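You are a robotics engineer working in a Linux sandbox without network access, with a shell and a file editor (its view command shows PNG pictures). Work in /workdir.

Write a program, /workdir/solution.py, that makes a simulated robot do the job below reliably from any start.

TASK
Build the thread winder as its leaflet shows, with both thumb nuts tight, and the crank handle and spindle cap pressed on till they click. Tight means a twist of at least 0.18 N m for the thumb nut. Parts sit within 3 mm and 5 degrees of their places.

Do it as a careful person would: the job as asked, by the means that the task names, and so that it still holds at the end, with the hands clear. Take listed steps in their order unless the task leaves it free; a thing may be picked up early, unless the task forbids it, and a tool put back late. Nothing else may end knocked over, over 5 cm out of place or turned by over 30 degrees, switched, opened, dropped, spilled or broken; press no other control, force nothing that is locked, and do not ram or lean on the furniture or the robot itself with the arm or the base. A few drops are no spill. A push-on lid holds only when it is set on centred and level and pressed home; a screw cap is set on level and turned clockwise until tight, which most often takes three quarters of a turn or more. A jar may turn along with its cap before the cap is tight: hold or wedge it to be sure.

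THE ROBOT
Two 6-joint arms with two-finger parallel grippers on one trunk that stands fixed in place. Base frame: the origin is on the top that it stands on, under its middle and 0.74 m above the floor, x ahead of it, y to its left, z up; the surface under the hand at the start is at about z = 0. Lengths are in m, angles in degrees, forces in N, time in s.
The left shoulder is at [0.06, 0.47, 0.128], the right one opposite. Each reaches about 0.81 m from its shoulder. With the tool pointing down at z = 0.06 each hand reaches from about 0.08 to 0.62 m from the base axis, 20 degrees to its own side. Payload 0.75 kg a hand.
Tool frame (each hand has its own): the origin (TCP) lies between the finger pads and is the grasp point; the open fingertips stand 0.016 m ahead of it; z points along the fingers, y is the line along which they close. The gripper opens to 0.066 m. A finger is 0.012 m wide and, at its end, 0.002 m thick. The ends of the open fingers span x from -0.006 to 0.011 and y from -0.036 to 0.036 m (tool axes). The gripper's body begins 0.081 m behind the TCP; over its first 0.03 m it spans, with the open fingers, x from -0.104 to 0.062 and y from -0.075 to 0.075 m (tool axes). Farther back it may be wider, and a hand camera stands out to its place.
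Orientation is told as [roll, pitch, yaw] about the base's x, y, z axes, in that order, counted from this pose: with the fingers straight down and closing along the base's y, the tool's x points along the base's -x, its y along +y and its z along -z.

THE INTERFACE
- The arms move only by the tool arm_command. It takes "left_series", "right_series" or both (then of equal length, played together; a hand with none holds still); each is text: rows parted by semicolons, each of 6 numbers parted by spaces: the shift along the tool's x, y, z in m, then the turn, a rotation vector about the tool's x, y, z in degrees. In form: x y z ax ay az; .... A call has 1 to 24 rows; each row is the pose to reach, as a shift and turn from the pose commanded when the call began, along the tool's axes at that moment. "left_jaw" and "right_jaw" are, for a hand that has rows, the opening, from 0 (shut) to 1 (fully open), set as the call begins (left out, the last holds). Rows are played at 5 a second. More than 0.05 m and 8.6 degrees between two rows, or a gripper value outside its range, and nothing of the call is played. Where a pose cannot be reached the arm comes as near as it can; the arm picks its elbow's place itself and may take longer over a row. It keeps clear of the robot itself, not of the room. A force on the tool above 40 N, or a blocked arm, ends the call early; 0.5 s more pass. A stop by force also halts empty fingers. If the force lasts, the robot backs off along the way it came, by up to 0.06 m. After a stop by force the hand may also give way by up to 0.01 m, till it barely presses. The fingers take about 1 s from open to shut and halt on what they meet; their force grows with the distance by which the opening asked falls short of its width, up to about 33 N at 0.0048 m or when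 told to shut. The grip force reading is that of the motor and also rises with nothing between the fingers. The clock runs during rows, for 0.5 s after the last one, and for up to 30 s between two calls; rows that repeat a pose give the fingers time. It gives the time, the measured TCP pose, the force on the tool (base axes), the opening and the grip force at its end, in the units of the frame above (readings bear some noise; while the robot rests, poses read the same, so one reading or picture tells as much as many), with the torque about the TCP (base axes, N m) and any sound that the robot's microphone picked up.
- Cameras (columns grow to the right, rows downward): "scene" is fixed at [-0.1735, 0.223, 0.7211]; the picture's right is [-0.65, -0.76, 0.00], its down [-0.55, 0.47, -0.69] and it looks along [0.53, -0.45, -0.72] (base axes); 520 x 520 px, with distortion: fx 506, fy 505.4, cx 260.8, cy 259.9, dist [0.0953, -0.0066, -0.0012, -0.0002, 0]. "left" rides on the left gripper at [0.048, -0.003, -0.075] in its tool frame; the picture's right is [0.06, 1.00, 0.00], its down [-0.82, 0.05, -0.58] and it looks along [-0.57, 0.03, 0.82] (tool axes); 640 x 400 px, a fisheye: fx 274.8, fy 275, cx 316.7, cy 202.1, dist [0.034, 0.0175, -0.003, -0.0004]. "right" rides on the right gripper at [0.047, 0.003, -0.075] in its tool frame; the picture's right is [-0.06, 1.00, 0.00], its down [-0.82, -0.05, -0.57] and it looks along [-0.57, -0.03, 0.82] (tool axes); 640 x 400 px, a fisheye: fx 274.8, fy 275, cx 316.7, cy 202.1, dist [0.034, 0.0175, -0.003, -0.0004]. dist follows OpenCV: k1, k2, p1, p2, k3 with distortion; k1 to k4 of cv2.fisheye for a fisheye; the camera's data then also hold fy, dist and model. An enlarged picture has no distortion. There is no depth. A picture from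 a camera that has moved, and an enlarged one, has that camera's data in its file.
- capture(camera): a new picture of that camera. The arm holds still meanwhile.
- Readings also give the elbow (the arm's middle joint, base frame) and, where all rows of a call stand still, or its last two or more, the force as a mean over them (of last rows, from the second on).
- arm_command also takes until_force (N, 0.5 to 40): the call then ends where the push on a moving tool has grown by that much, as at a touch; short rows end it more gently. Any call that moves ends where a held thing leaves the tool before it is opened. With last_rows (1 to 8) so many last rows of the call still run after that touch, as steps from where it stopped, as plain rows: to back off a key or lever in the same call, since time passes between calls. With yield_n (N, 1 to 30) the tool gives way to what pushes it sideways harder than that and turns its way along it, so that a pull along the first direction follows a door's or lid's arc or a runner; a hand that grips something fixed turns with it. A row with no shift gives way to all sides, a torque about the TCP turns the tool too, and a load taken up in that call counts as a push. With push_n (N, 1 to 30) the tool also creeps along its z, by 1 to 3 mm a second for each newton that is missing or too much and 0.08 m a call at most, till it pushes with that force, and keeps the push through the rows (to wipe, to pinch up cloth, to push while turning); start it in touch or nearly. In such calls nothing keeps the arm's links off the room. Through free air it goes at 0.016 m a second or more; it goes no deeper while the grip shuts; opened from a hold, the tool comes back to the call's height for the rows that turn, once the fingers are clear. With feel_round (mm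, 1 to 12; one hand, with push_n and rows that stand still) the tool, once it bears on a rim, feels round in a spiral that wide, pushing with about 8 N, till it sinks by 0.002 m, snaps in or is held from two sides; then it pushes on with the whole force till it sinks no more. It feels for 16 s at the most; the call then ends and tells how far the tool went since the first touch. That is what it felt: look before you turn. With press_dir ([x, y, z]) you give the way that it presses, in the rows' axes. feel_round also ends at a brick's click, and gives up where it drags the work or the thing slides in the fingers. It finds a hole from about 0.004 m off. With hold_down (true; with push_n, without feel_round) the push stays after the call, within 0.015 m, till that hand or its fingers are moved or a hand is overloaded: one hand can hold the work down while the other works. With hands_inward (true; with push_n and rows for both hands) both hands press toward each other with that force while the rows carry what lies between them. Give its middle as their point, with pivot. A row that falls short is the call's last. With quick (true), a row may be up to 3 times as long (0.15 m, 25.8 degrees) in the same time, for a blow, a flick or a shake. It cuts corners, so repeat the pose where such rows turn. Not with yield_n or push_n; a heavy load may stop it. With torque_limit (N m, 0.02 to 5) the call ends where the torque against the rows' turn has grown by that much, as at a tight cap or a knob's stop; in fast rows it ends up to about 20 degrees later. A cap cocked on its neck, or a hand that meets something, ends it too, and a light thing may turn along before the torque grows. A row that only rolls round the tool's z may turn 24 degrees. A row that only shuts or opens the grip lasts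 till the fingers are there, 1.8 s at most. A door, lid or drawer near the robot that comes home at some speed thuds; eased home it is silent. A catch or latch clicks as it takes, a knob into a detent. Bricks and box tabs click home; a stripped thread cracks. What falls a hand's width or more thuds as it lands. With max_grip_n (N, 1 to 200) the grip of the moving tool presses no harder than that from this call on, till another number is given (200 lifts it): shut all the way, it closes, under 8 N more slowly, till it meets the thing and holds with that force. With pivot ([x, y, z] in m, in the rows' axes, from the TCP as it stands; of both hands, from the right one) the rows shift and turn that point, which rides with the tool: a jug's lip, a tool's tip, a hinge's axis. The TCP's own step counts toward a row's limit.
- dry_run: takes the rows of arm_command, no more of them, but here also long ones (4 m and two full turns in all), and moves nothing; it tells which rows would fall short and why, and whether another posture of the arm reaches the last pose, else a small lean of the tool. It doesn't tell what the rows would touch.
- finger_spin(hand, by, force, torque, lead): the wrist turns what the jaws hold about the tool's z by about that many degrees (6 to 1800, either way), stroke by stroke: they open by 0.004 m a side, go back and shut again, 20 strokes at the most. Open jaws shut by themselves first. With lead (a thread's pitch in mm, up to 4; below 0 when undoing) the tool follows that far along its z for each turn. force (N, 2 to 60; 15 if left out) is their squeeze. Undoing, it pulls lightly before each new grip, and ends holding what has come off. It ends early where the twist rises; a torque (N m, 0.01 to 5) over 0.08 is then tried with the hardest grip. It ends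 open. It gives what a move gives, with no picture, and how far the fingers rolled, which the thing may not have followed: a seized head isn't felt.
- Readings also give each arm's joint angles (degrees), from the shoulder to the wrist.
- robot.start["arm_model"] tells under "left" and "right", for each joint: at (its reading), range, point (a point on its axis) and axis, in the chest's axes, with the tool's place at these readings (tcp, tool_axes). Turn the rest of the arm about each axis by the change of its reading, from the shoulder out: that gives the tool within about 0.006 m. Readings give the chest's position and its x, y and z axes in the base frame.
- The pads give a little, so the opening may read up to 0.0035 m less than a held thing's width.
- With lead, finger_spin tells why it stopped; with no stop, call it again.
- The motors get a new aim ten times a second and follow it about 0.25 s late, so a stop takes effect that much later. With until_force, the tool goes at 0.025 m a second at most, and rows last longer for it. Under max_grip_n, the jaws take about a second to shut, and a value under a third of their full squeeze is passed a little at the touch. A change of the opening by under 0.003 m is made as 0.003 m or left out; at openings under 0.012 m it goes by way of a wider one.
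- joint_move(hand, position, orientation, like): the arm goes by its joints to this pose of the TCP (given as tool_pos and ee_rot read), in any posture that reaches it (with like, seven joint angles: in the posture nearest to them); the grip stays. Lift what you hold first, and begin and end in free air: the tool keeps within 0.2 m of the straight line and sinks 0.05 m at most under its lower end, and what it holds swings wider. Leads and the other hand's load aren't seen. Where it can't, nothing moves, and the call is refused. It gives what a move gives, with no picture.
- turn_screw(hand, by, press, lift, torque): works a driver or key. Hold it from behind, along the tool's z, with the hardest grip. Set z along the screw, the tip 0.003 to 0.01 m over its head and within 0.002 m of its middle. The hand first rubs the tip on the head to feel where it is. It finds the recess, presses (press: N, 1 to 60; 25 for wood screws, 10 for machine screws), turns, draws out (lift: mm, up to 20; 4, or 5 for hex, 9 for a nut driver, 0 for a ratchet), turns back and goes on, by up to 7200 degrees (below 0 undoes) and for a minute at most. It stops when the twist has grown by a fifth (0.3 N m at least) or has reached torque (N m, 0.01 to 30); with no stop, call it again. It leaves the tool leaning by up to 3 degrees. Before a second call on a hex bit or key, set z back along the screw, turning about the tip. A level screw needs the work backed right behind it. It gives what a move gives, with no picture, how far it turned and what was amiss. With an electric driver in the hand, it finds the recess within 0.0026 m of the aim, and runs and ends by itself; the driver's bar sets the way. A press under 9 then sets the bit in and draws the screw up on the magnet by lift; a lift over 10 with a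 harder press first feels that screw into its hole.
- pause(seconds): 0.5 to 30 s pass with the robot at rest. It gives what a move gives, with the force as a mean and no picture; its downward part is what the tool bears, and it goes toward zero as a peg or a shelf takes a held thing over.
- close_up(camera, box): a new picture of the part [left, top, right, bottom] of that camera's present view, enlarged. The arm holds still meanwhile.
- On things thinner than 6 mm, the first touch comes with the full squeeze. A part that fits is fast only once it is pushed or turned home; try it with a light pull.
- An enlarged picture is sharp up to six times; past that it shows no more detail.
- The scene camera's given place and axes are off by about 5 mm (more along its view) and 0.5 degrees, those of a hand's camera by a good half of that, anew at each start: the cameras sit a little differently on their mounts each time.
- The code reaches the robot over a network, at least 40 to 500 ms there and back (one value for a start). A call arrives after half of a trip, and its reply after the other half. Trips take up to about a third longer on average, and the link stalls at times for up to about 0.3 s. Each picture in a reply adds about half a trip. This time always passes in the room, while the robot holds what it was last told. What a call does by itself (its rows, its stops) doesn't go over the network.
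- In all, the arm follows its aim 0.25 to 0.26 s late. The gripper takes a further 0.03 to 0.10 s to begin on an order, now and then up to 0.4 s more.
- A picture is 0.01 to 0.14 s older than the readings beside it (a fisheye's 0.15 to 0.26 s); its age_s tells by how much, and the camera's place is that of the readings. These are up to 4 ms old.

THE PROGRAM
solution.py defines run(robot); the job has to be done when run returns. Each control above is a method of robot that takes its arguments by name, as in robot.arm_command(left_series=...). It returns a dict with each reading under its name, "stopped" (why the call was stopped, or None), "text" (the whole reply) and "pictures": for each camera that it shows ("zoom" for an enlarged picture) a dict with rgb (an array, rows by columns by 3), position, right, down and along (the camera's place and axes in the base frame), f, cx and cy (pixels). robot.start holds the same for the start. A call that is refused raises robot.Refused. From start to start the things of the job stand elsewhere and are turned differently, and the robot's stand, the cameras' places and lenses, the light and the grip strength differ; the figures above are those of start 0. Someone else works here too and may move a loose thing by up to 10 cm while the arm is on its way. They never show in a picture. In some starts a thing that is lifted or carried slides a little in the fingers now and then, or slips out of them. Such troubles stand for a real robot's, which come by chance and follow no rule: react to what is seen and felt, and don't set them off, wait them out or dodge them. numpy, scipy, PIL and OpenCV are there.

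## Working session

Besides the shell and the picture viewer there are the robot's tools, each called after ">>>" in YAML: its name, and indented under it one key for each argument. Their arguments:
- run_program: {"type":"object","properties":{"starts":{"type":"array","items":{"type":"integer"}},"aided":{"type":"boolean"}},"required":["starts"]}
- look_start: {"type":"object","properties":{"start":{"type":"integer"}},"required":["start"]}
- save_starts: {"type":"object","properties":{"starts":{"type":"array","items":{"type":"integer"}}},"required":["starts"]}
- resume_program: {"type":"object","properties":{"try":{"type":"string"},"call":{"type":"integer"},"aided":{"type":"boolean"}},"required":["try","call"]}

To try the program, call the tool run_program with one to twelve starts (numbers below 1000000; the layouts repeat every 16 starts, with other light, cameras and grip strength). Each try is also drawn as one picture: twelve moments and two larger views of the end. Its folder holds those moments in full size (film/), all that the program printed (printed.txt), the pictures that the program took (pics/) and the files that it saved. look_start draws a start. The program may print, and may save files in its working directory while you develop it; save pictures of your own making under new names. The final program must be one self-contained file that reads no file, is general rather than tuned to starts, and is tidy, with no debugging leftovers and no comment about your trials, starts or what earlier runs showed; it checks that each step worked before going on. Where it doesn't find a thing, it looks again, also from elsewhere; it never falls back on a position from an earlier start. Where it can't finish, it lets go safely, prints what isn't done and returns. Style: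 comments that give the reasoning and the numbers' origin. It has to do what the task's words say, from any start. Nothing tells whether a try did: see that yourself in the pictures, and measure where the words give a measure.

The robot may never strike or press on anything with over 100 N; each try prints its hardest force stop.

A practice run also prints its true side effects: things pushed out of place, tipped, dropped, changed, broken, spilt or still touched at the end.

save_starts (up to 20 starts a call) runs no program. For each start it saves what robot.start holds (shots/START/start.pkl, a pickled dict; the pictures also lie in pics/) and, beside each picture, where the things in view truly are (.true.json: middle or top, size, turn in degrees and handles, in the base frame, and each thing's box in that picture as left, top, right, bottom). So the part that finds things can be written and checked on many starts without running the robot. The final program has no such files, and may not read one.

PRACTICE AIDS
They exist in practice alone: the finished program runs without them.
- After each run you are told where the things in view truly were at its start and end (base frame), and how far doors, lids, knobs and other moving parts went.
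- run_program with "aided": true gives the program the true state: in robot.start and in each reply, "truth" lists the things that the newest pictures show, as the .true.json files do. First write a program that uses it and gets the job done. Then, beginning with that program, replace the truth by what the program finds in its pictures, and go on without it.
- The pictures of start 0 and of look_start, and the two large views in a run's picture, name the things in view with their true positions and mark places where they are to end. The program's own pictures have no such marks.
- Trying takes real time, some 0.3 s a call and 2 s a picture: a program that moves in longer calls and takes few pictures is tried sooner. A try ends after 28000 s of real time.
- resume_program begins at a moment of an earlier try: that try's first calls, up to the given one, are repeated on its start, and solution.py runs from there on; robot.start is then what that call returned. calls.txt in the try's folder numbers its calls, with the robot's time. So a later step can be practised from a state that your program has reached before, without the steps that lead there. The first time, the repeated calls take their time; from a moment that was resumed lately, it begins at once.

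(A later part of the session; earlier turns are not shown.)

```bash
cd /workdir; ls; cat show.sh; cat build.py; cat dev/r1.py; cat dev/common.py; cat dev/devtools.py
```

```text
build.py
dev
mont.py
pics
runs
shots
show.sh
solution.py
src
start0
#!/bin/bash
# show.sh dir : the main events of a log
grep -E "^===|TROUBLE|TRUE MOVE|placed|tight|pressed|JUDGE|Error|stopped|PLAYSTOP|choose" $1/log.txt | sed 's/grip,pitch,turn,end,src,dst//; s/  */ /g; s/ cpu / c/' | cut -c1-${2:-130}
"""python3 build.py [dev FILE]: joins src/ into solution.py; without 'dev' the lines marked '# dev' are left out."""
import glob,sys
dev=len(sys.argv)>1
text=''.join(open(f).read() for f in sorted(glob.glob('/workdir/src/[a-z]_*.py')))
if dev: text=open('/workdir/dev/devtools.py').read()+text+open('/workdir/dev/common.py').read()+(open(sys.argv[2]).read() if len(sys.argv)>2 else '')
else: text=''.join(l for l in text.splitlines(True) if not l.rstrip().endswith('# dev')).rstrip()+'\n'
open('/workdir/solution.py','w').write(text);compile(text,'solution.py','exec')
def run(robot): dev_run(robot)

def save(b,robot,places,k):
    st=dict(things=[(t.kind.name,t.pose,t.fitted) for t in b.things],hand={k:v for k,v in b.hand.__dict__.items() if k in('sag','slack','aim','aim_known','clicks')},cal={k:v for k,v in b.hand.calibration.__dict__.items() if k!='kinematics'},start=b.start0,n=robot.n,k=k,
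        places=[(b.things.index(p.thing),p.end) if p.thing in b.things else None for p in places])
    st['start']=dict(st['start'],pictures={'right':dict(st['start']['pictures']['right'],rgb=np.zeros((400,640,1),np.uint8))})
    pickle.dump(st,open('state%s.pkl'%k,'wb'))
    log('=== step',k,places[k].kind.name if k<15 else 'end','call',robot.n,'t',b.hand.reply['time_s'],'cpu %.0f'%time.process_time())
def fresh(robot):
    robot=Counter(robot);b=Builder(robot);b.start0=robot.start
    robot.joint_move(hand='left',position=[0.2,0.4,0.28],orientation=[0,0,0])
    b.calibrate();b.survey()
    return robot,b,leaflet_steps(),0
def resumed(robot,path):
    st=pickle.load(open(path,'rb'));now=robot.start;robot=Counter(robot,st['n']);robot.start=st['start'];b=Builder(robot);b.start0=st['start']
    b.hand.take(now);b.hand.__dict__.update(st['hand']);b.hand.calibration.__dict__.update(st['cal'])
    b.things=[Thing(KINDS[n],T,f) for n,T,f in st['things']];places=leaflet_steps()
    for p,x in zip(places,st['places']):
        if x: p.thing,p.end=b.things[x[0]],x[1]
    return robot,b,places,st['k']
def judge(truth,places):
    if not truth: return 'no truth'
    T=true_things(truth);B=[p for k,p in T if k=='base'][0];out=[]
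    for p in places:
        xy=p.xy if p.host=='base' else PINS[p.host][:2]
        z=p.seat+(0 if p.host=='base' else 17.8);c=[inv(B@flat(*xy,z))@q for k,q in T if k==p.kind.name]
        if not c: out.append(p.kind.name+' unseen');continue
        e=min(c,key=lambda e:norm(e[:3,3]));yaw=0 if p.yaw is None or 'gear' in p.kind.name else wrap(yaw_of(e)-p.yaw,p.kind.period)/DEG
        if norm(e[:3,3])>1.5 or abs(yaw)>2.5: out.append('%s %s yaw %.0f'%(p.kind.name,e[:3,3].round(1),yaw))
    return '; '.join(out) or 'all within 1.5 mm'
def dev_run(robot,resume=None,steps=range(15)):
    import traceback
    robot,b,places,k0=resumed(robot,resume) if resume else fresh(robot)
    try:
        for k in [k for k in steps if k>=k0]:
            save(b,robot,places,k);robot.busy=places[k].kind.name
            b.mount(places[k])
        save(b,robot,places,15)
    except Exception: log(traceback.format_exc());print('failed',traceback.format_exc()[-150:])
    try:
        b.travel(posed(*LOOKOUTS[0]),66,150);b.hand.look(None)
        res=judge(robot.truth,[places[k] for k in steps]);log('JUDGE',res);print(res)
    except Exception: log(traceback.format_exc())
# development helpers that the built development program gets in front
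import sys,pickle,time,os
sys.path.insert(0,'/workdir')
import numpy as np, cv2
np.set_printoptions(suppress=True,linewidth=220,precision=2)
_LOG=open('log.txt','a');_N=[0]
def log(*a): print(*a,file=_LOG,flush=True)
def vec(T): return untwist(T)*[1,1,1,1/DEG,1/DEG,1/DEG]
def snap(tag,views,items):
    _N[0]+=1;os.makedirs('fits',exist_ok=True)
    for i,view in enumerate(views):
        img=np.ascontiguousarray(view.rgb.copy())
        for it in items:
            P,uv,n=outline(view,it[0],it[1],it[2] if len(it)>2 else ())
            if len(P)==0: continue
            d,c=nearest_edges(view,uv,n,2)
            for u,dd,cc in zip(uv,d,c):
                cv2.circle(img,tuple(int(v) for v in u*16),12,(0,255,0) if abs(dd)<0.8 and cc>0.25 else (255,0,255),-1,cv2.LINE_AA,4)
        cv2.imwrite('fits/%03d_%d_%s.png'%(_N[0],i,tag.replace(' ','_')),img[...,::-1])
    log('    snap',_N[0],tag)
NAMES={'winder base':'base','large red gear':'red gear','white gear':'white gear','green spindle gear':'green gear','bridge plate':'bridge','spacer sleeve':'sleeve','empty yellow core':'core','thread guide':'thread guide','tension disc':'tension disc','teal thread spool':'spool','thumb nut':'thumb nut','crank handle':'crank','spindle cap':'cap'}
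def true_things(truth):
    out=[]
    for t in truth:
        if t['name'] not in NAMES: continue
        k=NAMES[t['name']];T=flat(t['centre'][0]*1000,t['centre'][1]*1000,t['foot_top_z'][0]*1000,t['yaw']*DEG)
        if k=='white gear': T=T@flat(yaw=11.25*DEG)
        if k=='crank': T=T@flat(18.6)
        out.append((k,T))
    return out
class Counter:
    """wraps the robot to count its calls and to log true moves"""
    def __init__(s,robot,n=0): s.__dict__.update(robot=robot,n=n,start=robot.start,Refused=robot.Refused,last={},busy=None,truth=None)
    def __getattr__(s,name):
        f=getattr(s.robot,name)
        def call(**k):
            r=f(**k);s.n+=1
            if r.get('truth'):
                s.truth=r['truth'];groups={}
                for t in r['truth']: groups.setdefault(NAMES.get(t['name'],t['name']),[]).append(np.array(t['centre'])*1000)
                for k_,cs in groups.items():
                    old=s.last.setdefault(k_,cs)
                    for c in cs:
                        d=[norm(c-o) for o in old];i=int(np.argmin(d))
                        if len(old)<len(cs) and d[i]>3: old.append(c);continue
                        if d[i]>(1.5 if k_=='base' else 4) and k_!=s.busy: log('  TRUE MOVE',k_,old[i],'->',c,'call',s.n)
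                        if d[i]>1.5 and (len(old)==len(cs) or d[i]<20): old[i]=c
            return r
        return call
def extra(reply): return [l for l in reply['text'].split('\n') if not l.startswith(('time_s','left_','right_','chest','right joints allow','truth','stops so far'))]
```

```bash
cd /workdir; cat src/a_geometry.py src/b_shapes.py src/c_vision.py
```

```text
"""Builds the thread winder in the order of its leaflet.

The arm's readings are off by degrees, while the bores leave some tenths of a millimetre, so
everything is measured with the hand's camera: edge models of the base and of the parts are fitted
to its pictures. Views of the base calibrate the joints, each part is measured again in the fingers,
and only the last centimetres are driven by the readings.

Lengths are in mm and angles in radians, unless said otherwise; a pose is a 4 x 4 matrix. A part's
origin is the middle of its underside. Sizes were measured in enlarged pictures of the parts.
"""
import cv2
import numpy as np
from scipy.spatial import ConvexHull
from scipy.spatial.transform import Rotation

DEG = np.pi / 180
UP = np.array([0.0, 0.0, 1.0])
DOWN = np.diag([-1.0, 1.0, -1.0])  # the tool's axes at zero roll, pitch and yaw


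class Trouble(Exception):
    """A step that could not be done or confirmed."""


# ---------------------------------------------------------------- geometry

def frame(axes=np.eye(3), at=(0, 0, 0)):
    pose = np.eye(4)
    pose[:3, :3], pose[:3, 3] = axes, at
    return pose


def inv(pose):
    return frame(pose[:3, :3].T, -pose[:3, :3].T @ pose[:3, 3])


def rot(vector):
    return cv2.Rodrigues(np.asarray(vector, float))[0]


def rotvec(axes):
    return Rotation.from_matrix(axes).as_rotvec()


def twist(vector):
    return frame(rot(vector[3:]), vector[:3])


def untwist(pose):
    return np.r_[pose[:3, 3], rotvec(pose[:3, :3])]


def flat(x=0.0, y=0.0, z=0.0, yaw=0.0):
    return frame(rot([0, 0, yaw]), (x, y, z))


def apply(pose, points):
    return np.asarray(points, float) @ pose[:3, :3].T + pose[:3, 3]


def unit(vectors):
    return vectors / np.maximum(np.linalg.norm(vectors, axis=-1, keepdims=True), 1e-12)


def norm(vector):
    return float(np.linalg.norm(vector))


def yaw_of(pose):
    return np.arctan2(pose[1, 0] - pose[0, 1], pose[0, 0] + pose[1, 1])


def tilt_of(pose):
    return np.arccos(np.clip(pose[2, 2], -1, 1))


def wrap(angle, period=2 * np.pi):
    return (angle + period / 2) % period - period / 2


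def nearest_rotation(matrix):
    u, _, vt = np.linalg.svd(matrix)
    return u @ vt


def ring(count, radius=1.0, z=0.0):
    angles = np.arange(count) * 2 * np.pi / count
    return np.c_[radius * np.cos(angles), radius * np.sin(angles), np.full(count, float(z))]


def corners(xs, ys, zs):
    return [(x, y, z) for x in xs for y in ys for z in zs]


def hull(points):
    """A convex solid, as rows (normal, offset) of its bounding planes."""
    planes = ConvexHull(np.asarray(points, float)).equations
    return planes[np.unique(planes.round(6), axis=0, return_index=True)[1]]


def drum(x, y, radius, z0, z1):
    """A standing cylinder as a twelve-sided solid of about the same section."""
    sides = ring(12)
    return np.r_[np.c_[sides, -sides @ [x, y, 0] - 0.985 * radius], [[0, 0, 1, -z1], [0, 0, -1, z0]]]


def moved(solid, pose):
    normals = solid[:, :3] @ pose[:3, :3].T
    return np.c_[normals, solid[:, 3] - normals @ pose[:3, 3]]


def hidden(points, eye, solid, margin):
    """Whether the sight lines from the points to the eye cross the solid, grown by the margin."""
    a = points @ solid[:, :3].T + solid[:, 3] - margin
    b = solid[:, :3] @ eye + solid[:, 3] - margin
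    cross = a / np.where(a == b, 1e-9, a - b)
    enter = np.where((a > 0) & (b <= 0), cross, 0).max(1)
    leave = np.where((a <= 0) & (b > 0), cross, 1).min(1)
    return ~((a > 0) & (b > 0)).any(1) & (enter < leave)


# ---------------------------------------------------------------- shapes

class Shape:
    """The edges that a thing shows, the solids that hide what is behind it, and its bulk.

    Edges are sharp creases, the outlines of turned walls and the outlines of rounded ribs. The bulk
    is a cloud of points with a radius each, which the gripper has to keep clear of.
    """

    def __init__(self):
        self.creases = np.zeros((0, 13))  # point, tangent, the two faces' normals, own solid
        self.ribs = np.zeros((0, 11))  # point on the axis, tangent, outward, radius, own solid
        self.walls = []  # x, y, lower radius and height, upper radius and height, own solid
        self.solids = []
        self.bulk = np.zeros((0, 4))

    def crease(self, points, tangents, face_a, face_b):
        columns = [np.broadcast_to(c, points.shape) for c in (points, tangents, face_a, face_b)]
        self.creases = np.r_[self.creases, np.c_[(*columns, np.full(len(points), len(self.solids)))]]
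        return self

    def line(self, a, b, face_a, face_b, count):
        a, b = np.array(a, float), np.array(b, float)
        return self.crease(np.linspace(a, b, 2 * count + 1)[1::2], unit(b - a), face_a, face_b)

    def rib(self, a, b, radius, outward, count):
        a, b = np.array(a, float), np.array(b, float)
        rest = np.r_[unit(b - a), unit(np.array(outward, float)), radius, len(self.solids)]
        self.ribs = np.r_[self.ribs, np.c_[np.linspace(a, b, 2 * count + 1)[1::2], np.tile(rest, (count, 1))]]
        return self

    def circle(self, radius, z, x=0.0, y=0.0, faces=((0, 1), (0, 1))):
        out = ring(24 if radius < 6.5 else 40)
        return self.crease(out * radius + (x, y, z), np.cross(UP, out), *[out * r + UP * h for r, h in faces])

    def lathe(self, profile, x=0.0, y=0.0, smooth=()):
        """A turned piece; its profile (radius, height) runs from the foot up and in over the top."""
        profile = np.array(profile, float)
        steps = unit(np.diff(profile, axis=0))
        faces = np.r_[[[0, -1]], np.c_[steps[:, 1], -steps[:, 0]], [[0, 1]]]
        for i, (radius, z) in enumerate(profile):
            if i not in smooth:
                self.circle(radius, z, x, y, faces[i:i + 2])
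        for a, b in zip(profile[:-1], profile[1:]):
            if b[1] - a[1] > 1.9:
                self.walls.append((x, y, *a, *b, len(self.solids)))
        return self.round_solid(profile[:, 0].max(), profile[0, 1], profile[-1, 1], x, y)

    def round_solid(self, radius, z0, z1, x=0.0, y=0.0):
        self.solids.append(drum(x, y, radius, z0, z1))
        for z in np.linspace(z1, z0, int((z1 - z0) / 7) + 2):
            if radius < 4.5:
                points = np.array([[x, y, z, radius]])
            else:
                count = int(radius * 0.9) + 6
                points = np.c_[ring(count, radius, z) + (x, y, 0), np.zeros(count)]
            self.bulk = np.r_[self.bulk, points]
        return self

    def box_solid(self, xs, ys, zs):
        self.solids.append(hull(corners(xs, ys, zs)))
        top = np.array(corners(*[np.linspace(a, b, int((b - a) / 7) + 2) for a, b in (xs, ys)], zs[1:]))
        self.bulk = np.r_[self.bulk, np.c_[top, np.zeros(len(top))]]
        return self

    def rounded_box(self, xs, ys, zs, radius, pitch):
        (x0, x1), (y0, y1), (z0, z1) = [(a + radius, b - radius) for a, b in (xs, ys, zs)]
        for z, up in ((z0, -1), (z1, 1)):
            for side, x, y in ((-1, x0, y0), (1, x1, y1)):
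                self.rib((x0, y, z), (x1, y, z), radius, (0, side, up), int((x1 - x0) / pitch))
                self.rib((x, y0, z), (x, y1, z), radius, (side, 0, up), int((y1 - y0) / pitch))
        return self.box_solid(*[(a + radius / 2, b - radius / 2) for a, b in (xs, ys, zs)])

    def bore(self, radius, z):
        """The mouth of a bore, with its 1 mm chamfer."""
        return self.circle(radius + 1, z).circle(radius, z - 1)

    def teeth(self, count):
        """The top outline of a 12 mm thick gear of module 3, with a tooth on the x axis."""
        pitch = 1.5 * count
        flank = np.array([(pitch - 3.75, 2.05, 12), (pitch, 1.73, 12), (pitch + 2.4, 0.62, 12)])
        tooth = np.r_[flank * (1, -1, 1), flank[::-1]]
        outline = np.concatenate([apply(flat(yaw=k * 2 * np.pi / count), tooth) for k in range(count)])
        for a, b in zip(outline, np.roll(outline, -1, 0)):
            self.line(a, b, UP, UP, 2 if norm(b - a) > 2.5 else 1)
        self.round_solid(pitch + 2.4, 0, 11.9)
        self.solids[-1] = drum(0, 0, pitch, 0, 11.9)
        return self

    def edges(self, eye, others=()):
        """Points and tangents of the edges seen from the eye, past the other solids."""
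        c, r = self.creases, self.ribs
        sight = unit(eye - c[:, :3])
        facing = np.maximum((sight * c[:, 6:9]).sum(1), (sight * c[:, 9:12]).sum(1)) > 0.03
        found = [c[facing][:, [0, 1, 2, 3, 4, 5, 12]]]
        aside = unit(np.cross(r[:, 3:6], eye - r[:, :3]))
        lean = (aside * r[:, 6:9]).sum(1)
        rims = r[:, :3] + aside * (np.sign(lean) * r[:, 9])[:, None]
        found.append(np.c_[rims, r[:, 3:6], r[:, 10]][abs(lean) > 0.7071])
        for x, y, r0, z0, r1, z1, own in self.walls:
            dx, dy = eye[0] - x, eye[1] - y
            cosine = (r0 + (r1 - r0) / (z1 - z0) * (eye[2] - z0)) / max(np.hypot(dx, dy), 1e-6)
            count = int(np.clip((z1 - z0) / 1.5, 3, 16))
            for side in (-1, 1) if abs(cosine) < 0.9 else ():
                angle = np.arctan2(dy, dx) + side * np.arccos(cosine)
                a, b = [np.array([x + k * np.cos(angle), y + k * np.sin(angle), z]) for k, z in ((r0, z0), (r1, z1))]
                rest = np.tile(np.r_[unit(b - a), own], (count, 1))
                found.append(np.c_[np.linspace(a, b, 2 * count + 1)[1::2], rest])
        found = np.concatenate(found)
        for k, solid in enumerate(self.solids):
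            found = found[(found[:, 6] == k) | ~hidden(found[:, :3], eye, solid, -0.1)]
        for solid in others:
            found = found[~hidden(found[:, :3], eye, solid, 0.8)]
        return found[:, :3], found[:, 3:6]


# The base's pins by the part that each takes: x, y, radius and height of the tip. Its plate's top is at 16.
PINS = {"stud A": (-137.1, 0.35, 2.94, 52.25), "stud B": (58.0, 0.35, 2.94, 52.25),
        "red gear": (-82.8, 0.35, 4.0, 32.0), "white gear": (-22.27, 0.35, 4.0, 32.0),
        "green gear": (20.18, 0.35, 4.0, 32.0), "thread guide": (90.65, -41.72, 3.0, 30.1),
        "tension disc": (132.85, -35.68, 3.0, 42.05), "spool": (125.2, 30.9, 4.03, 65.5)}


def base_shape():
    shape = Shape().rounded_box((-155, 155), (-59.85, 59.85), (7, 16), 1.5, 4.2)
    for name, (x, y, radius, top) in PINS.items():
        chamfer = 1.0
        if name.endswith("gear"):
            shape.lathe([(8.8, 16), (8.8, 17.8)], x, y)
            chamfer = 1.18
        shape.lathe([(radius, 16), (radius, top - chamfer), (radius - chamfer, top)], x, y, smooth=[0])
    return shape


def bridge_shape():
    shape = Shape()
    for z, up in ((0, -UP), (7.8, UP)):
        for side in (-1, 1):
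            shape.line((-109.5, 21 * side, z), (109.5, 21 * side, z), up, (0, side, 0), 60)
            shape.line((109.5 * side, -21, z), (109.5 * side, 21, z), up, (side, 0, 0), 16)
    for x, radius in ((-97.55, 3.55), (-43.25, 10.1), (59.75, 11.1), (97.55, 3.55)):
        shape.circle(radius, 7.8, x)
    return shape.box_solid((-109.5, 109.5), (-21, 21), (0, 7.8))


def nut_shape():
    """A twelve-sided wheel, 26 across its flats, on a boss."""
    shape = Shape().lathe([(7.1, 0), (7.1, 4)], smooth=[1]).circle(3.2, 13)
    for k in range(12):
        turn, half = rot([0, 0, k * np.pi / 6]), np.tan(np.pi / 12)
        for r, z, a, b in ((13, 4.6, (0.7, 0, -0.7), (1, 0, 0)), (13, 12.4, (1, 0, 0), (0.7, 0, 0.7)),
                           (12.4, 13, (0.7, 0, 0.7), UP)):
            shape.line(turn @ (r, -r * half, z), turn @ (r, r * half, z), turn @ a, turn @ b, 4)
    return shape.round_solid(13.2, 4, 13)


def guide_shape():
    """A brass foot with a wire, and on that an eye which faces along x."""
    shape = Shape().lathe([(8.9, 0), (8.9, 15.5), (8.9, 20.5), (5.95, 23.5)])
    shape.lathe([(1.95, 23.5), (1.95, 52.5)], smooth=[0, 1])
    middle = np.array([0, 0, 61.4])
    eye = [middle + 6.85 * np.array([0, np.sin(a), -np.cos(a)]) for a in np.linspace(0.3, 2 * np.pi - 0.3, 25)]
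    for a, b in zip(eye[:-1], eye[1:]):
        for outward in (a + b - 2 * middle, 2 * middle - a - b, (1, 0, 0), (-1, 0, 0)):
            shape.rib(a, b, 1.9, outward, 1)
    shape.bulk = np.r_[shape.bulk, np.c_[eye, np.full(25, 2)]]
    return shape


def crank_shape():
    """The origin is under the hub; the arm and the knob lie toward -x."""
    shape = Shape().lathe([(12, 0), (12, 10.3), (12, 14.1), (10.8, 15.3)])
    shape.lathe([(6, 9), (9, 13.8), (9, 33.5), (6, 37.7)], -40.2, smooth=[2])
    return shape.rounded_box((-46.2, -8), (-7, 7), (0, 8.9), 1.7, 2.0)


def tube_shape(radius, height, bore):
    profile = [(radius - 0.6, 0), (radius, 0.6), (radius, height - 0.6), (radius - 0.6, height)]
    return Shape().bore(bore, height).lathe(profile, smooth=[0])


def finger_shape(gap):
    """The fingers in the tool's frame: wedges whose tips lie off its axis, toward the camera."""
    shape = Shape()
    for side in (-1, 1):
        def corner(back, near, outer):
            return (10.5 + 0.196 * back if near else 0.5 - 0.363 * back,
                    side * (gap / 2 + (1.64 + 0.452 * back if outer else 0.102 * back)), 16 - back)
        inward = (0, -side, 0)
        shape.line(corner(0, 0, 0), corner(0, 1, 0), inward, UP, 14)
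        shape.line(corner(0, 1, 0), corner(0, 1, 1), (1, 0, 0), UP, 3)
        shape.line(corner(1, 0, 0), corner(40, 0, 0), inward, (-1, 0, 0), 25)
        shape.line(corner(1, 1, 1), corner(35, 1, 1), (1, 0, 0.3), (0, side, 0), 25)
        shape.line(corner(1, 1, 0), corner(40, 1, 0), (1, 0, 0.3), inward, 12)
        shape.solids.append(hull([corner(b, n, o) for b in (0, 62) for n in (0, 1) for o in (0, 1)]))
        shape.solids.append(hull(corners((-25, 31), (side * (gap / 2 + 6), side * (gap / 2 + 32)), (-44, -81))))
    return shape


def leaflet_shape():
    """An A3 card that stands on its long edge and leans back, toward +x, at 64 degrees."""
    shape, slope = Shape(), np.array([np.cos(64 * DEG), 0, np.sin(64 * DEG)])
    face, left = np.cross(slope, (0, 1, 0)), np.array([0, 210, 0])
    shape.line(-left, left, face, face, 60)
    for corner in (left, -left):
        shape.line(corner, corner + 90 * slope, face, face, 15)
    sheet = [k * left + s * slope for k in np.linspace(-1, 1, 36) for s in np.arange(0, 298, 11)]
    shape.bulk = np.c_[sheet, np.zeros(len(sheet))]
    shape.solids.append(hull([k * left + p for k in (-1, 1) for p in (0 * slope, 297 * slope, (260, 0, 0))]))
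    return shape


class Grip:
    """A way to hold a part: its width there, and how high above its underside the fingertips end.

    across is the turn between the directions, from its y on, along which the fingers may close;
    x is where along the part they do so.
    """

    def __init__(self, width, tips, across=15, x=0.0):
        self.width, self.tips, self.across, self.x = width, tips, across * DEG, x
        self.opening = min(width + 18, 66)


class Kind:
    """What is known of one kind of thing.

    patch: colour, height, half length and half width of its top face (a disc has no length).
    period: the turn, in degrees, after which it looks the same; 0 if it is round.
    lies: how high above the table it lies while it is loose.
    """

    def __init__(self, name, shape, patch=None, period=0, *grips, count=1, lies=0):
        self.name, self.shape, self.patch, self.period, self.grips = name, shape, patch, period * DEG, grips
        self.count, self.lies, self.height = count, lies, shape.bulk[:, 2].max()


# Large and distinct things come first: once found, they explain what might be taken for a small one.
KINDS = {kind.name: kind for kind in (
    Kind("base", base_shape(), ("blue", 16, 155, 60), 360),
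    Kind("leaflet", leaflet_shape(), ("pale", 0, 210, 0), 360),
    Kind("bridge", bridge_shape(), ("pale", 8, 109, 21), 360, Grip(42, 0.5, 180), lies=10),
    Kind("red gear", Shape().teeth(24).lathe([(9.45, 12), (9.45, 39.8), (8.25, 41)])
         .lathe([(6, 41), (6, 50.8), (4.8, 52)]), ("red", 12, 0, 36), 15, Grip(18.9, 22)),
    Kind("white gear", Shape().circle(4.3, 12).teeth(16), ("pale", 12, 0, 24), 22.5, Grip(52.8, 3, 22.5)),
    Kind("green gear", Shape().teeth(12).lathe([(10.45, 12), (10.45, 26)])
         .lathe([(6, 26), (6, 97.8), (4.8, 99)]), ("green", 12, 0, 18), 30, Grip(12, 33)),
    Kind("spool", Shape().lathe([(17, 4), (18.6, 6), (18.6, 87.8)], smooth=[0]).bore(4.35, 92)
         .lathe([(12.7, 87.8), (12.7, 92)]), ("yellow", 92, 0, 12.7), 0, Grip(37.2, 55)),
    Kind("core", tube_shape(13.4, 62, 6.3), ("yellow", 62, 0, 13.4), 0, Grip(26.8, 32)),
    Kind("crank", crank_shape(), ("black", 15, 0, 12), 360, Grip(24, 3, 180), Grip(18, 18, x=-40.2)),
    Kind("cap", Shape().lathe([(10.95, 0), (10.95, 9), (10.95, 12), (8, 15)]), ("green", 12, 0, 11), 0, Grip(21.9, 3)),
    Kind("thumb nut", nut_shape(), ("yellow", 13, 0, 13), 30, Grip(26, 3, 30), count=2),
    Kind("thread guide", guide_shape(), ("yellow", 20, 0, 9), 180, Grip(17.8, 6)),
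    Kind("tension disc", Shape().bore(3.3, 9).lathe([(14.95, 0), (14.95, 8), (4.3, 9)], smooth=[2]),
         ("pale", 8, 0, 15), 0, Grip(29.9, 2), count=2),
    Kind("sleeve", tube_shape(7.95, 17.1, 3.25), ("black", 17, 0, 8), 0, Grip(15.9, 5), count=2),
    Kind("rest", Shape().box_solid((-78, -60), (-32, 32), (-10, 0)).box_solid((60, 78), (-32, 32), (-10, 0)),
         count=0))}  # the two sticks under the bridge, which stay when that is taken


class Thing:
    def __init__(self, kind, pose, fitted=False):
        self.kind, self.pose, self.fitted = kind, pose, fitted

    def solids(self):
        return [moved(solid, self.pose) for solid in self.kind.shape.solids]

    def bulk(self):
        return np.c_[apply(self.pose, self.kind.shape.bulk[:, :3]), self.kind.shape.bulk[:, 3]]


# ---------------------------------------------------------------- fitting shapes to pictures

class View:
    """A picture (the fisheye's own or an enlarged, undistorted part) and the pose of its camera."""

    def __init__(self, picture):
        self.rgb = picture["rgb"]
        self.fisheye = picture["dist"] if picture.get("model") == "fisheye" else None
        self.focal = np.array([picture["f"], picture.get("fy", picture["f"])])
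        # Laid over an enlarged picture, the fisheye's own lies 0.37 pixels up and to the left.
        self.centre = np.array([picture["cx"], picture["cy"]]) - (0 if self.fisheye is None else 0.37)
        self.size = np.array(self.rgb.shape[1::-1])
        axes = nearest_rotation(np.c_[picture["right"], picture["down"], picture["along"]])
        self.pose = frame(axes, 1000 * np.array(picture["position"]))
        self.fingers, self.cache = [], {}  # the solids of the fingers as they stood

    def pixels(self, points):
        """Where points in the camera's frame show."""
        if self.fisheye is None:
            return points[..., :2] / np.maximum(points[..., 2:], 1) * self.focal + self.centre
        radius = np.hypot(points[..., 0], points[..., 1]) + 1e-9
        angle = np.arctan2(radius, points[..., 2])
        bent = angle * np.polyval([*self.fisheye[::-1], 1], angle * angle)
        return points[..., :2] * (bent / radius)[..., None] * self.focal + self.centre

    def project(self, points):
        return self.pixels(apply(inv(self.pose), points))

    def shows(self, pixels):
        inside = ((pixels > 3) & (pixels < self.size - 4)).all(-1)
        if self.fisheye is not None:  # the picture is black outside the lens's circle
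            inside &= np.linalg.norm((pixels - self.centre) / self.focal, axis=-1) < 1.1
        return inside

    def smooth(self, sigma):
        """The square root evens out the contrast of dark and bright edges."""
        if sigma not in self.cache:
            self.cache[sigma] = cv2.GaussianBlur(22 * np.sqrt(self.rgb.astype(np.float32) + 12), (0, 0), sigma)
        return self.cache[sigma]

    def grain(self, sigma):
        """Direction (as a doubled angle) and presence of edges, spread over sigma pixels."""
        if ("grain", sigma) not in self.cache:
            image = self.smooth(0.8 if sigma < 2 else 1.2)
            gx, gy = cv2.Sobel(image, -1, 1, 0, scale=1 / 8), cv2.Sobel(image, -1, 0, 1, scale=1 / 8)
            xx, yy, xy = [np.einsum("ijk,ijk->ij", a, b) for a, b in ((gx, gx), (gy, gy), (gx, gy))]
            field = np.dstack([xx - yy, 2 * xy, xx + yy]) / (xx + yy + 30)[..., None]
            self.cache["grain", sigma] = cv2.GaussianBlur(field, (0, 0), sigma) * sigma ** 0.7
        return self.cache["grain", sigma]


def sample(image, pixels):
    return cv2.remap(image, pixels.astype(np.float32), None, cv2.INTER_LINEAR, borderMode=cv2.BORDER_REPLICATE)


def outline(view, shape, pose, others):
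    """The shape's visible edge points, with their pixels and their normals in the picture."""
    back, seen = inv(pose), inv(view.pose) @ pose
    points, tangents = shape.edges(apply(back, view.pose[:3, 3]), [moved(s, back) for s in (*others, *view.fingers)])
    ahead = apply(seen, points)
    pixels = view.pixels(ahead)
    along = unit(view.pixels(apply(seen, points + 0.1 * tangents)) - pixels)
    keep = view.shows(pixels) & (ahead[:, 2] > 5)
    return points[keep], pixels[keep], np.c_[along[keep, 1], -along[keep, 0]]


def sensitivity(view, pose, points, normals):
    """How far each edge point moves across its edge for a small twist of the shape."""
    seen = inv(view.pose) @ pose
    pixels = view.pixels(apply(seen, points))
    steps = [0.01 * axis for axis in np.eye(3)] + [1e-4 * np.cross(axis, points) for axis in np.eye(3)]
    shifts = [((view.pixels(apply(seen, points + step)) - pixels) * normals).sum(1) for step in steps]
    return np.transpose(shifts) / np.repeat([0.01, 1e-4], 3)


def nearest_edges(view, pixels, normals, reach):
    """Offset and clearness (0 to 1) of the best edge within reach of each point, along its normal."""
    offsets = np.arange(-reach - 1, reach + 1.01, 0.5)
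    probes = pixels[:, None] + offsets[:, None] * normals[:, None]
    along = np.c_[-normals[:, 1], normals[:, 0]][:, None]
    profile = sum(sample(view.smooth(0.7), probes + k * along) for k in (-1.2, 0, 1.2)) / 3
    slope = np.linalg.norm(profile[:, 2:] - profile[:, :-2], axis=-1)
    before, here, after = slope[:, :-2], slope[:, 1:-1], slope[:, 2:]
    clear = np.where((here >= before) & (here > after) & (here > 2), here / (here + 8), 0)
    best = np.arange(len(pixels)), (clear * np.exp(-2 * (offsets[2:-2] / reach) ** 2)).argmax(1)
    bend = np.minimum(before[best] - 2 * here[best] + after[best], -1e-6)
    return np.where(clear[best] > 0, offsets[2:-2][best[1]] + (before[best] - after[best]) / bend / 4, 0), clear[best]


class Fit:
    """A pose, the share of the expected edges that was found there, and how well they fix it."""

    def __init__(self, pose, share=0.0, information=np.zeros((6, 6)), count=0):
        self.pose, self.share, self.information, self.count = pose, share, information, count


def spread(shift, tilt=0.0, yaw=0.0, height=None):
    """Standard deviations for a pose, from mm and degrees."""
    return np.maximum([shift, shift, shift if height is None else height, tilt * DEG, tilt * DEG, yaw * DEG], 1e-5)


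def refine(shape, pose, views, doubt, others=(), prior=None, reaches=(6, 4, 2.5, 2)):
    """Robust least squares of the distances to the nearest edges, with the prior pose as a soft tie."""
    prior = pose if prior is None else prior
    for reach in reaches:
        rows = []
        for view in views:
            points, pixels, normals = outline(view, shape, pose, others)
            if len(points):
                rows.append(np.c_[sensitivity(view, pose, points, normals),
                                  np.transpose(nearest_edges(view, pixels, normals, reach))])
        if not rows:
            return Fit(pose)
        rows = np.concatenate(rows)
        moves, offsets, clear = rows[:, :6], rows[:, 6], rows[:, 7]
        pull, step = untwist(inv(prior) @ pose) / doubt ** 2, np.zeros(6)
        for _ in range(5):
            weights = clear / (1 + (4 * (offsets - moves @ step) / reach) ** 2) / (reach / 2) ** 2
            information = moves.T @ (moves * weights[:, None])
            step = np.linalg.solve(information + np.diag(doubt ** -2), moves.T @ (weights * offsets) - pull)
        pose = pose @ twist(step)
    return Fit(pose, np.mean((abs(offsets - moves @ step) < 0.8) & (clear > 0.25)), information, len(rows))


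def search(shape, pose, views, doubt, others=(), seed=0):
    """A random search, from blurred to sharp, for the pose whose edges lie best on the pictures'."""
    random = np.random.default_rng(seed)
    seen, speed = [], np.full(6, 1e-9)
    for view in views:
        points, _, normals = outline(view, shape, pose, others)
        some = random.permutation(len(points))[:200]
        if len(some) > 8:
            n = normals[some]
            seen.append((view, points[some], np.c_[n[:, 0] ** 2 - n[:, 1] ** 2, 2 * n.prod(1), np.full(len(n), 0.3)]))
            speed = np.maximum(speed, np.sqrt((sensitivity(view, pose, points[some], n) ** 2).mean(0)))
    if not seen:
        return pose
    trials = np.r_[np.zeros((1, 6)), random.normal(size=(1200, 6)) * doubt]
    for blur in [b for b in (12, 6, 3) if b < norm(speed * doubt) / 3] + [1.5]:
        for narrowing in (0.8, 0.4):
            turns, scores = Rotation.from_rotvec(trials[:, 3:]).as_matrix(), 0
            for view, points, wanted in seen:
                there = inv(view.pose) @ pose
                ahead = points @ (there[:3, :3] @ turns).transpose(0, 2, 1) + apply(there, trials[:, :3])[:, None]
                scores = scores + np.einsum("ijk,jk->i", sample(view.grain(blur), view.pixels(ahead)), wanted)
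            best = trials[np.argsort(-scores * np.exp(-0.02 * ((trials / doubt) ** 2).sum(1)))[:30]]
            step = np.minimum(blur * narrowing / speed, 0.4 * doubt)
            trials = np.r_[best, np.repeat(best, 12, 0) + random.normal(size=(360, 6)) * step]
    return pose @ twist(best[0])


def locate(shape, pose, views, doubt, others=(), enough=0.7, tries=2):
    """The best fit near the pose; further searches only while too few of the edges match."""
    best = Fit(pose)
    for seed in range(tries):
        fit = refine(shape, search(shape, pose, views, doubt, others, seed), views, doubt, others, pose)
        best = max(best, fit, key=lambda f: f.share)
        if best.share >= enough:
            break
    return best
```

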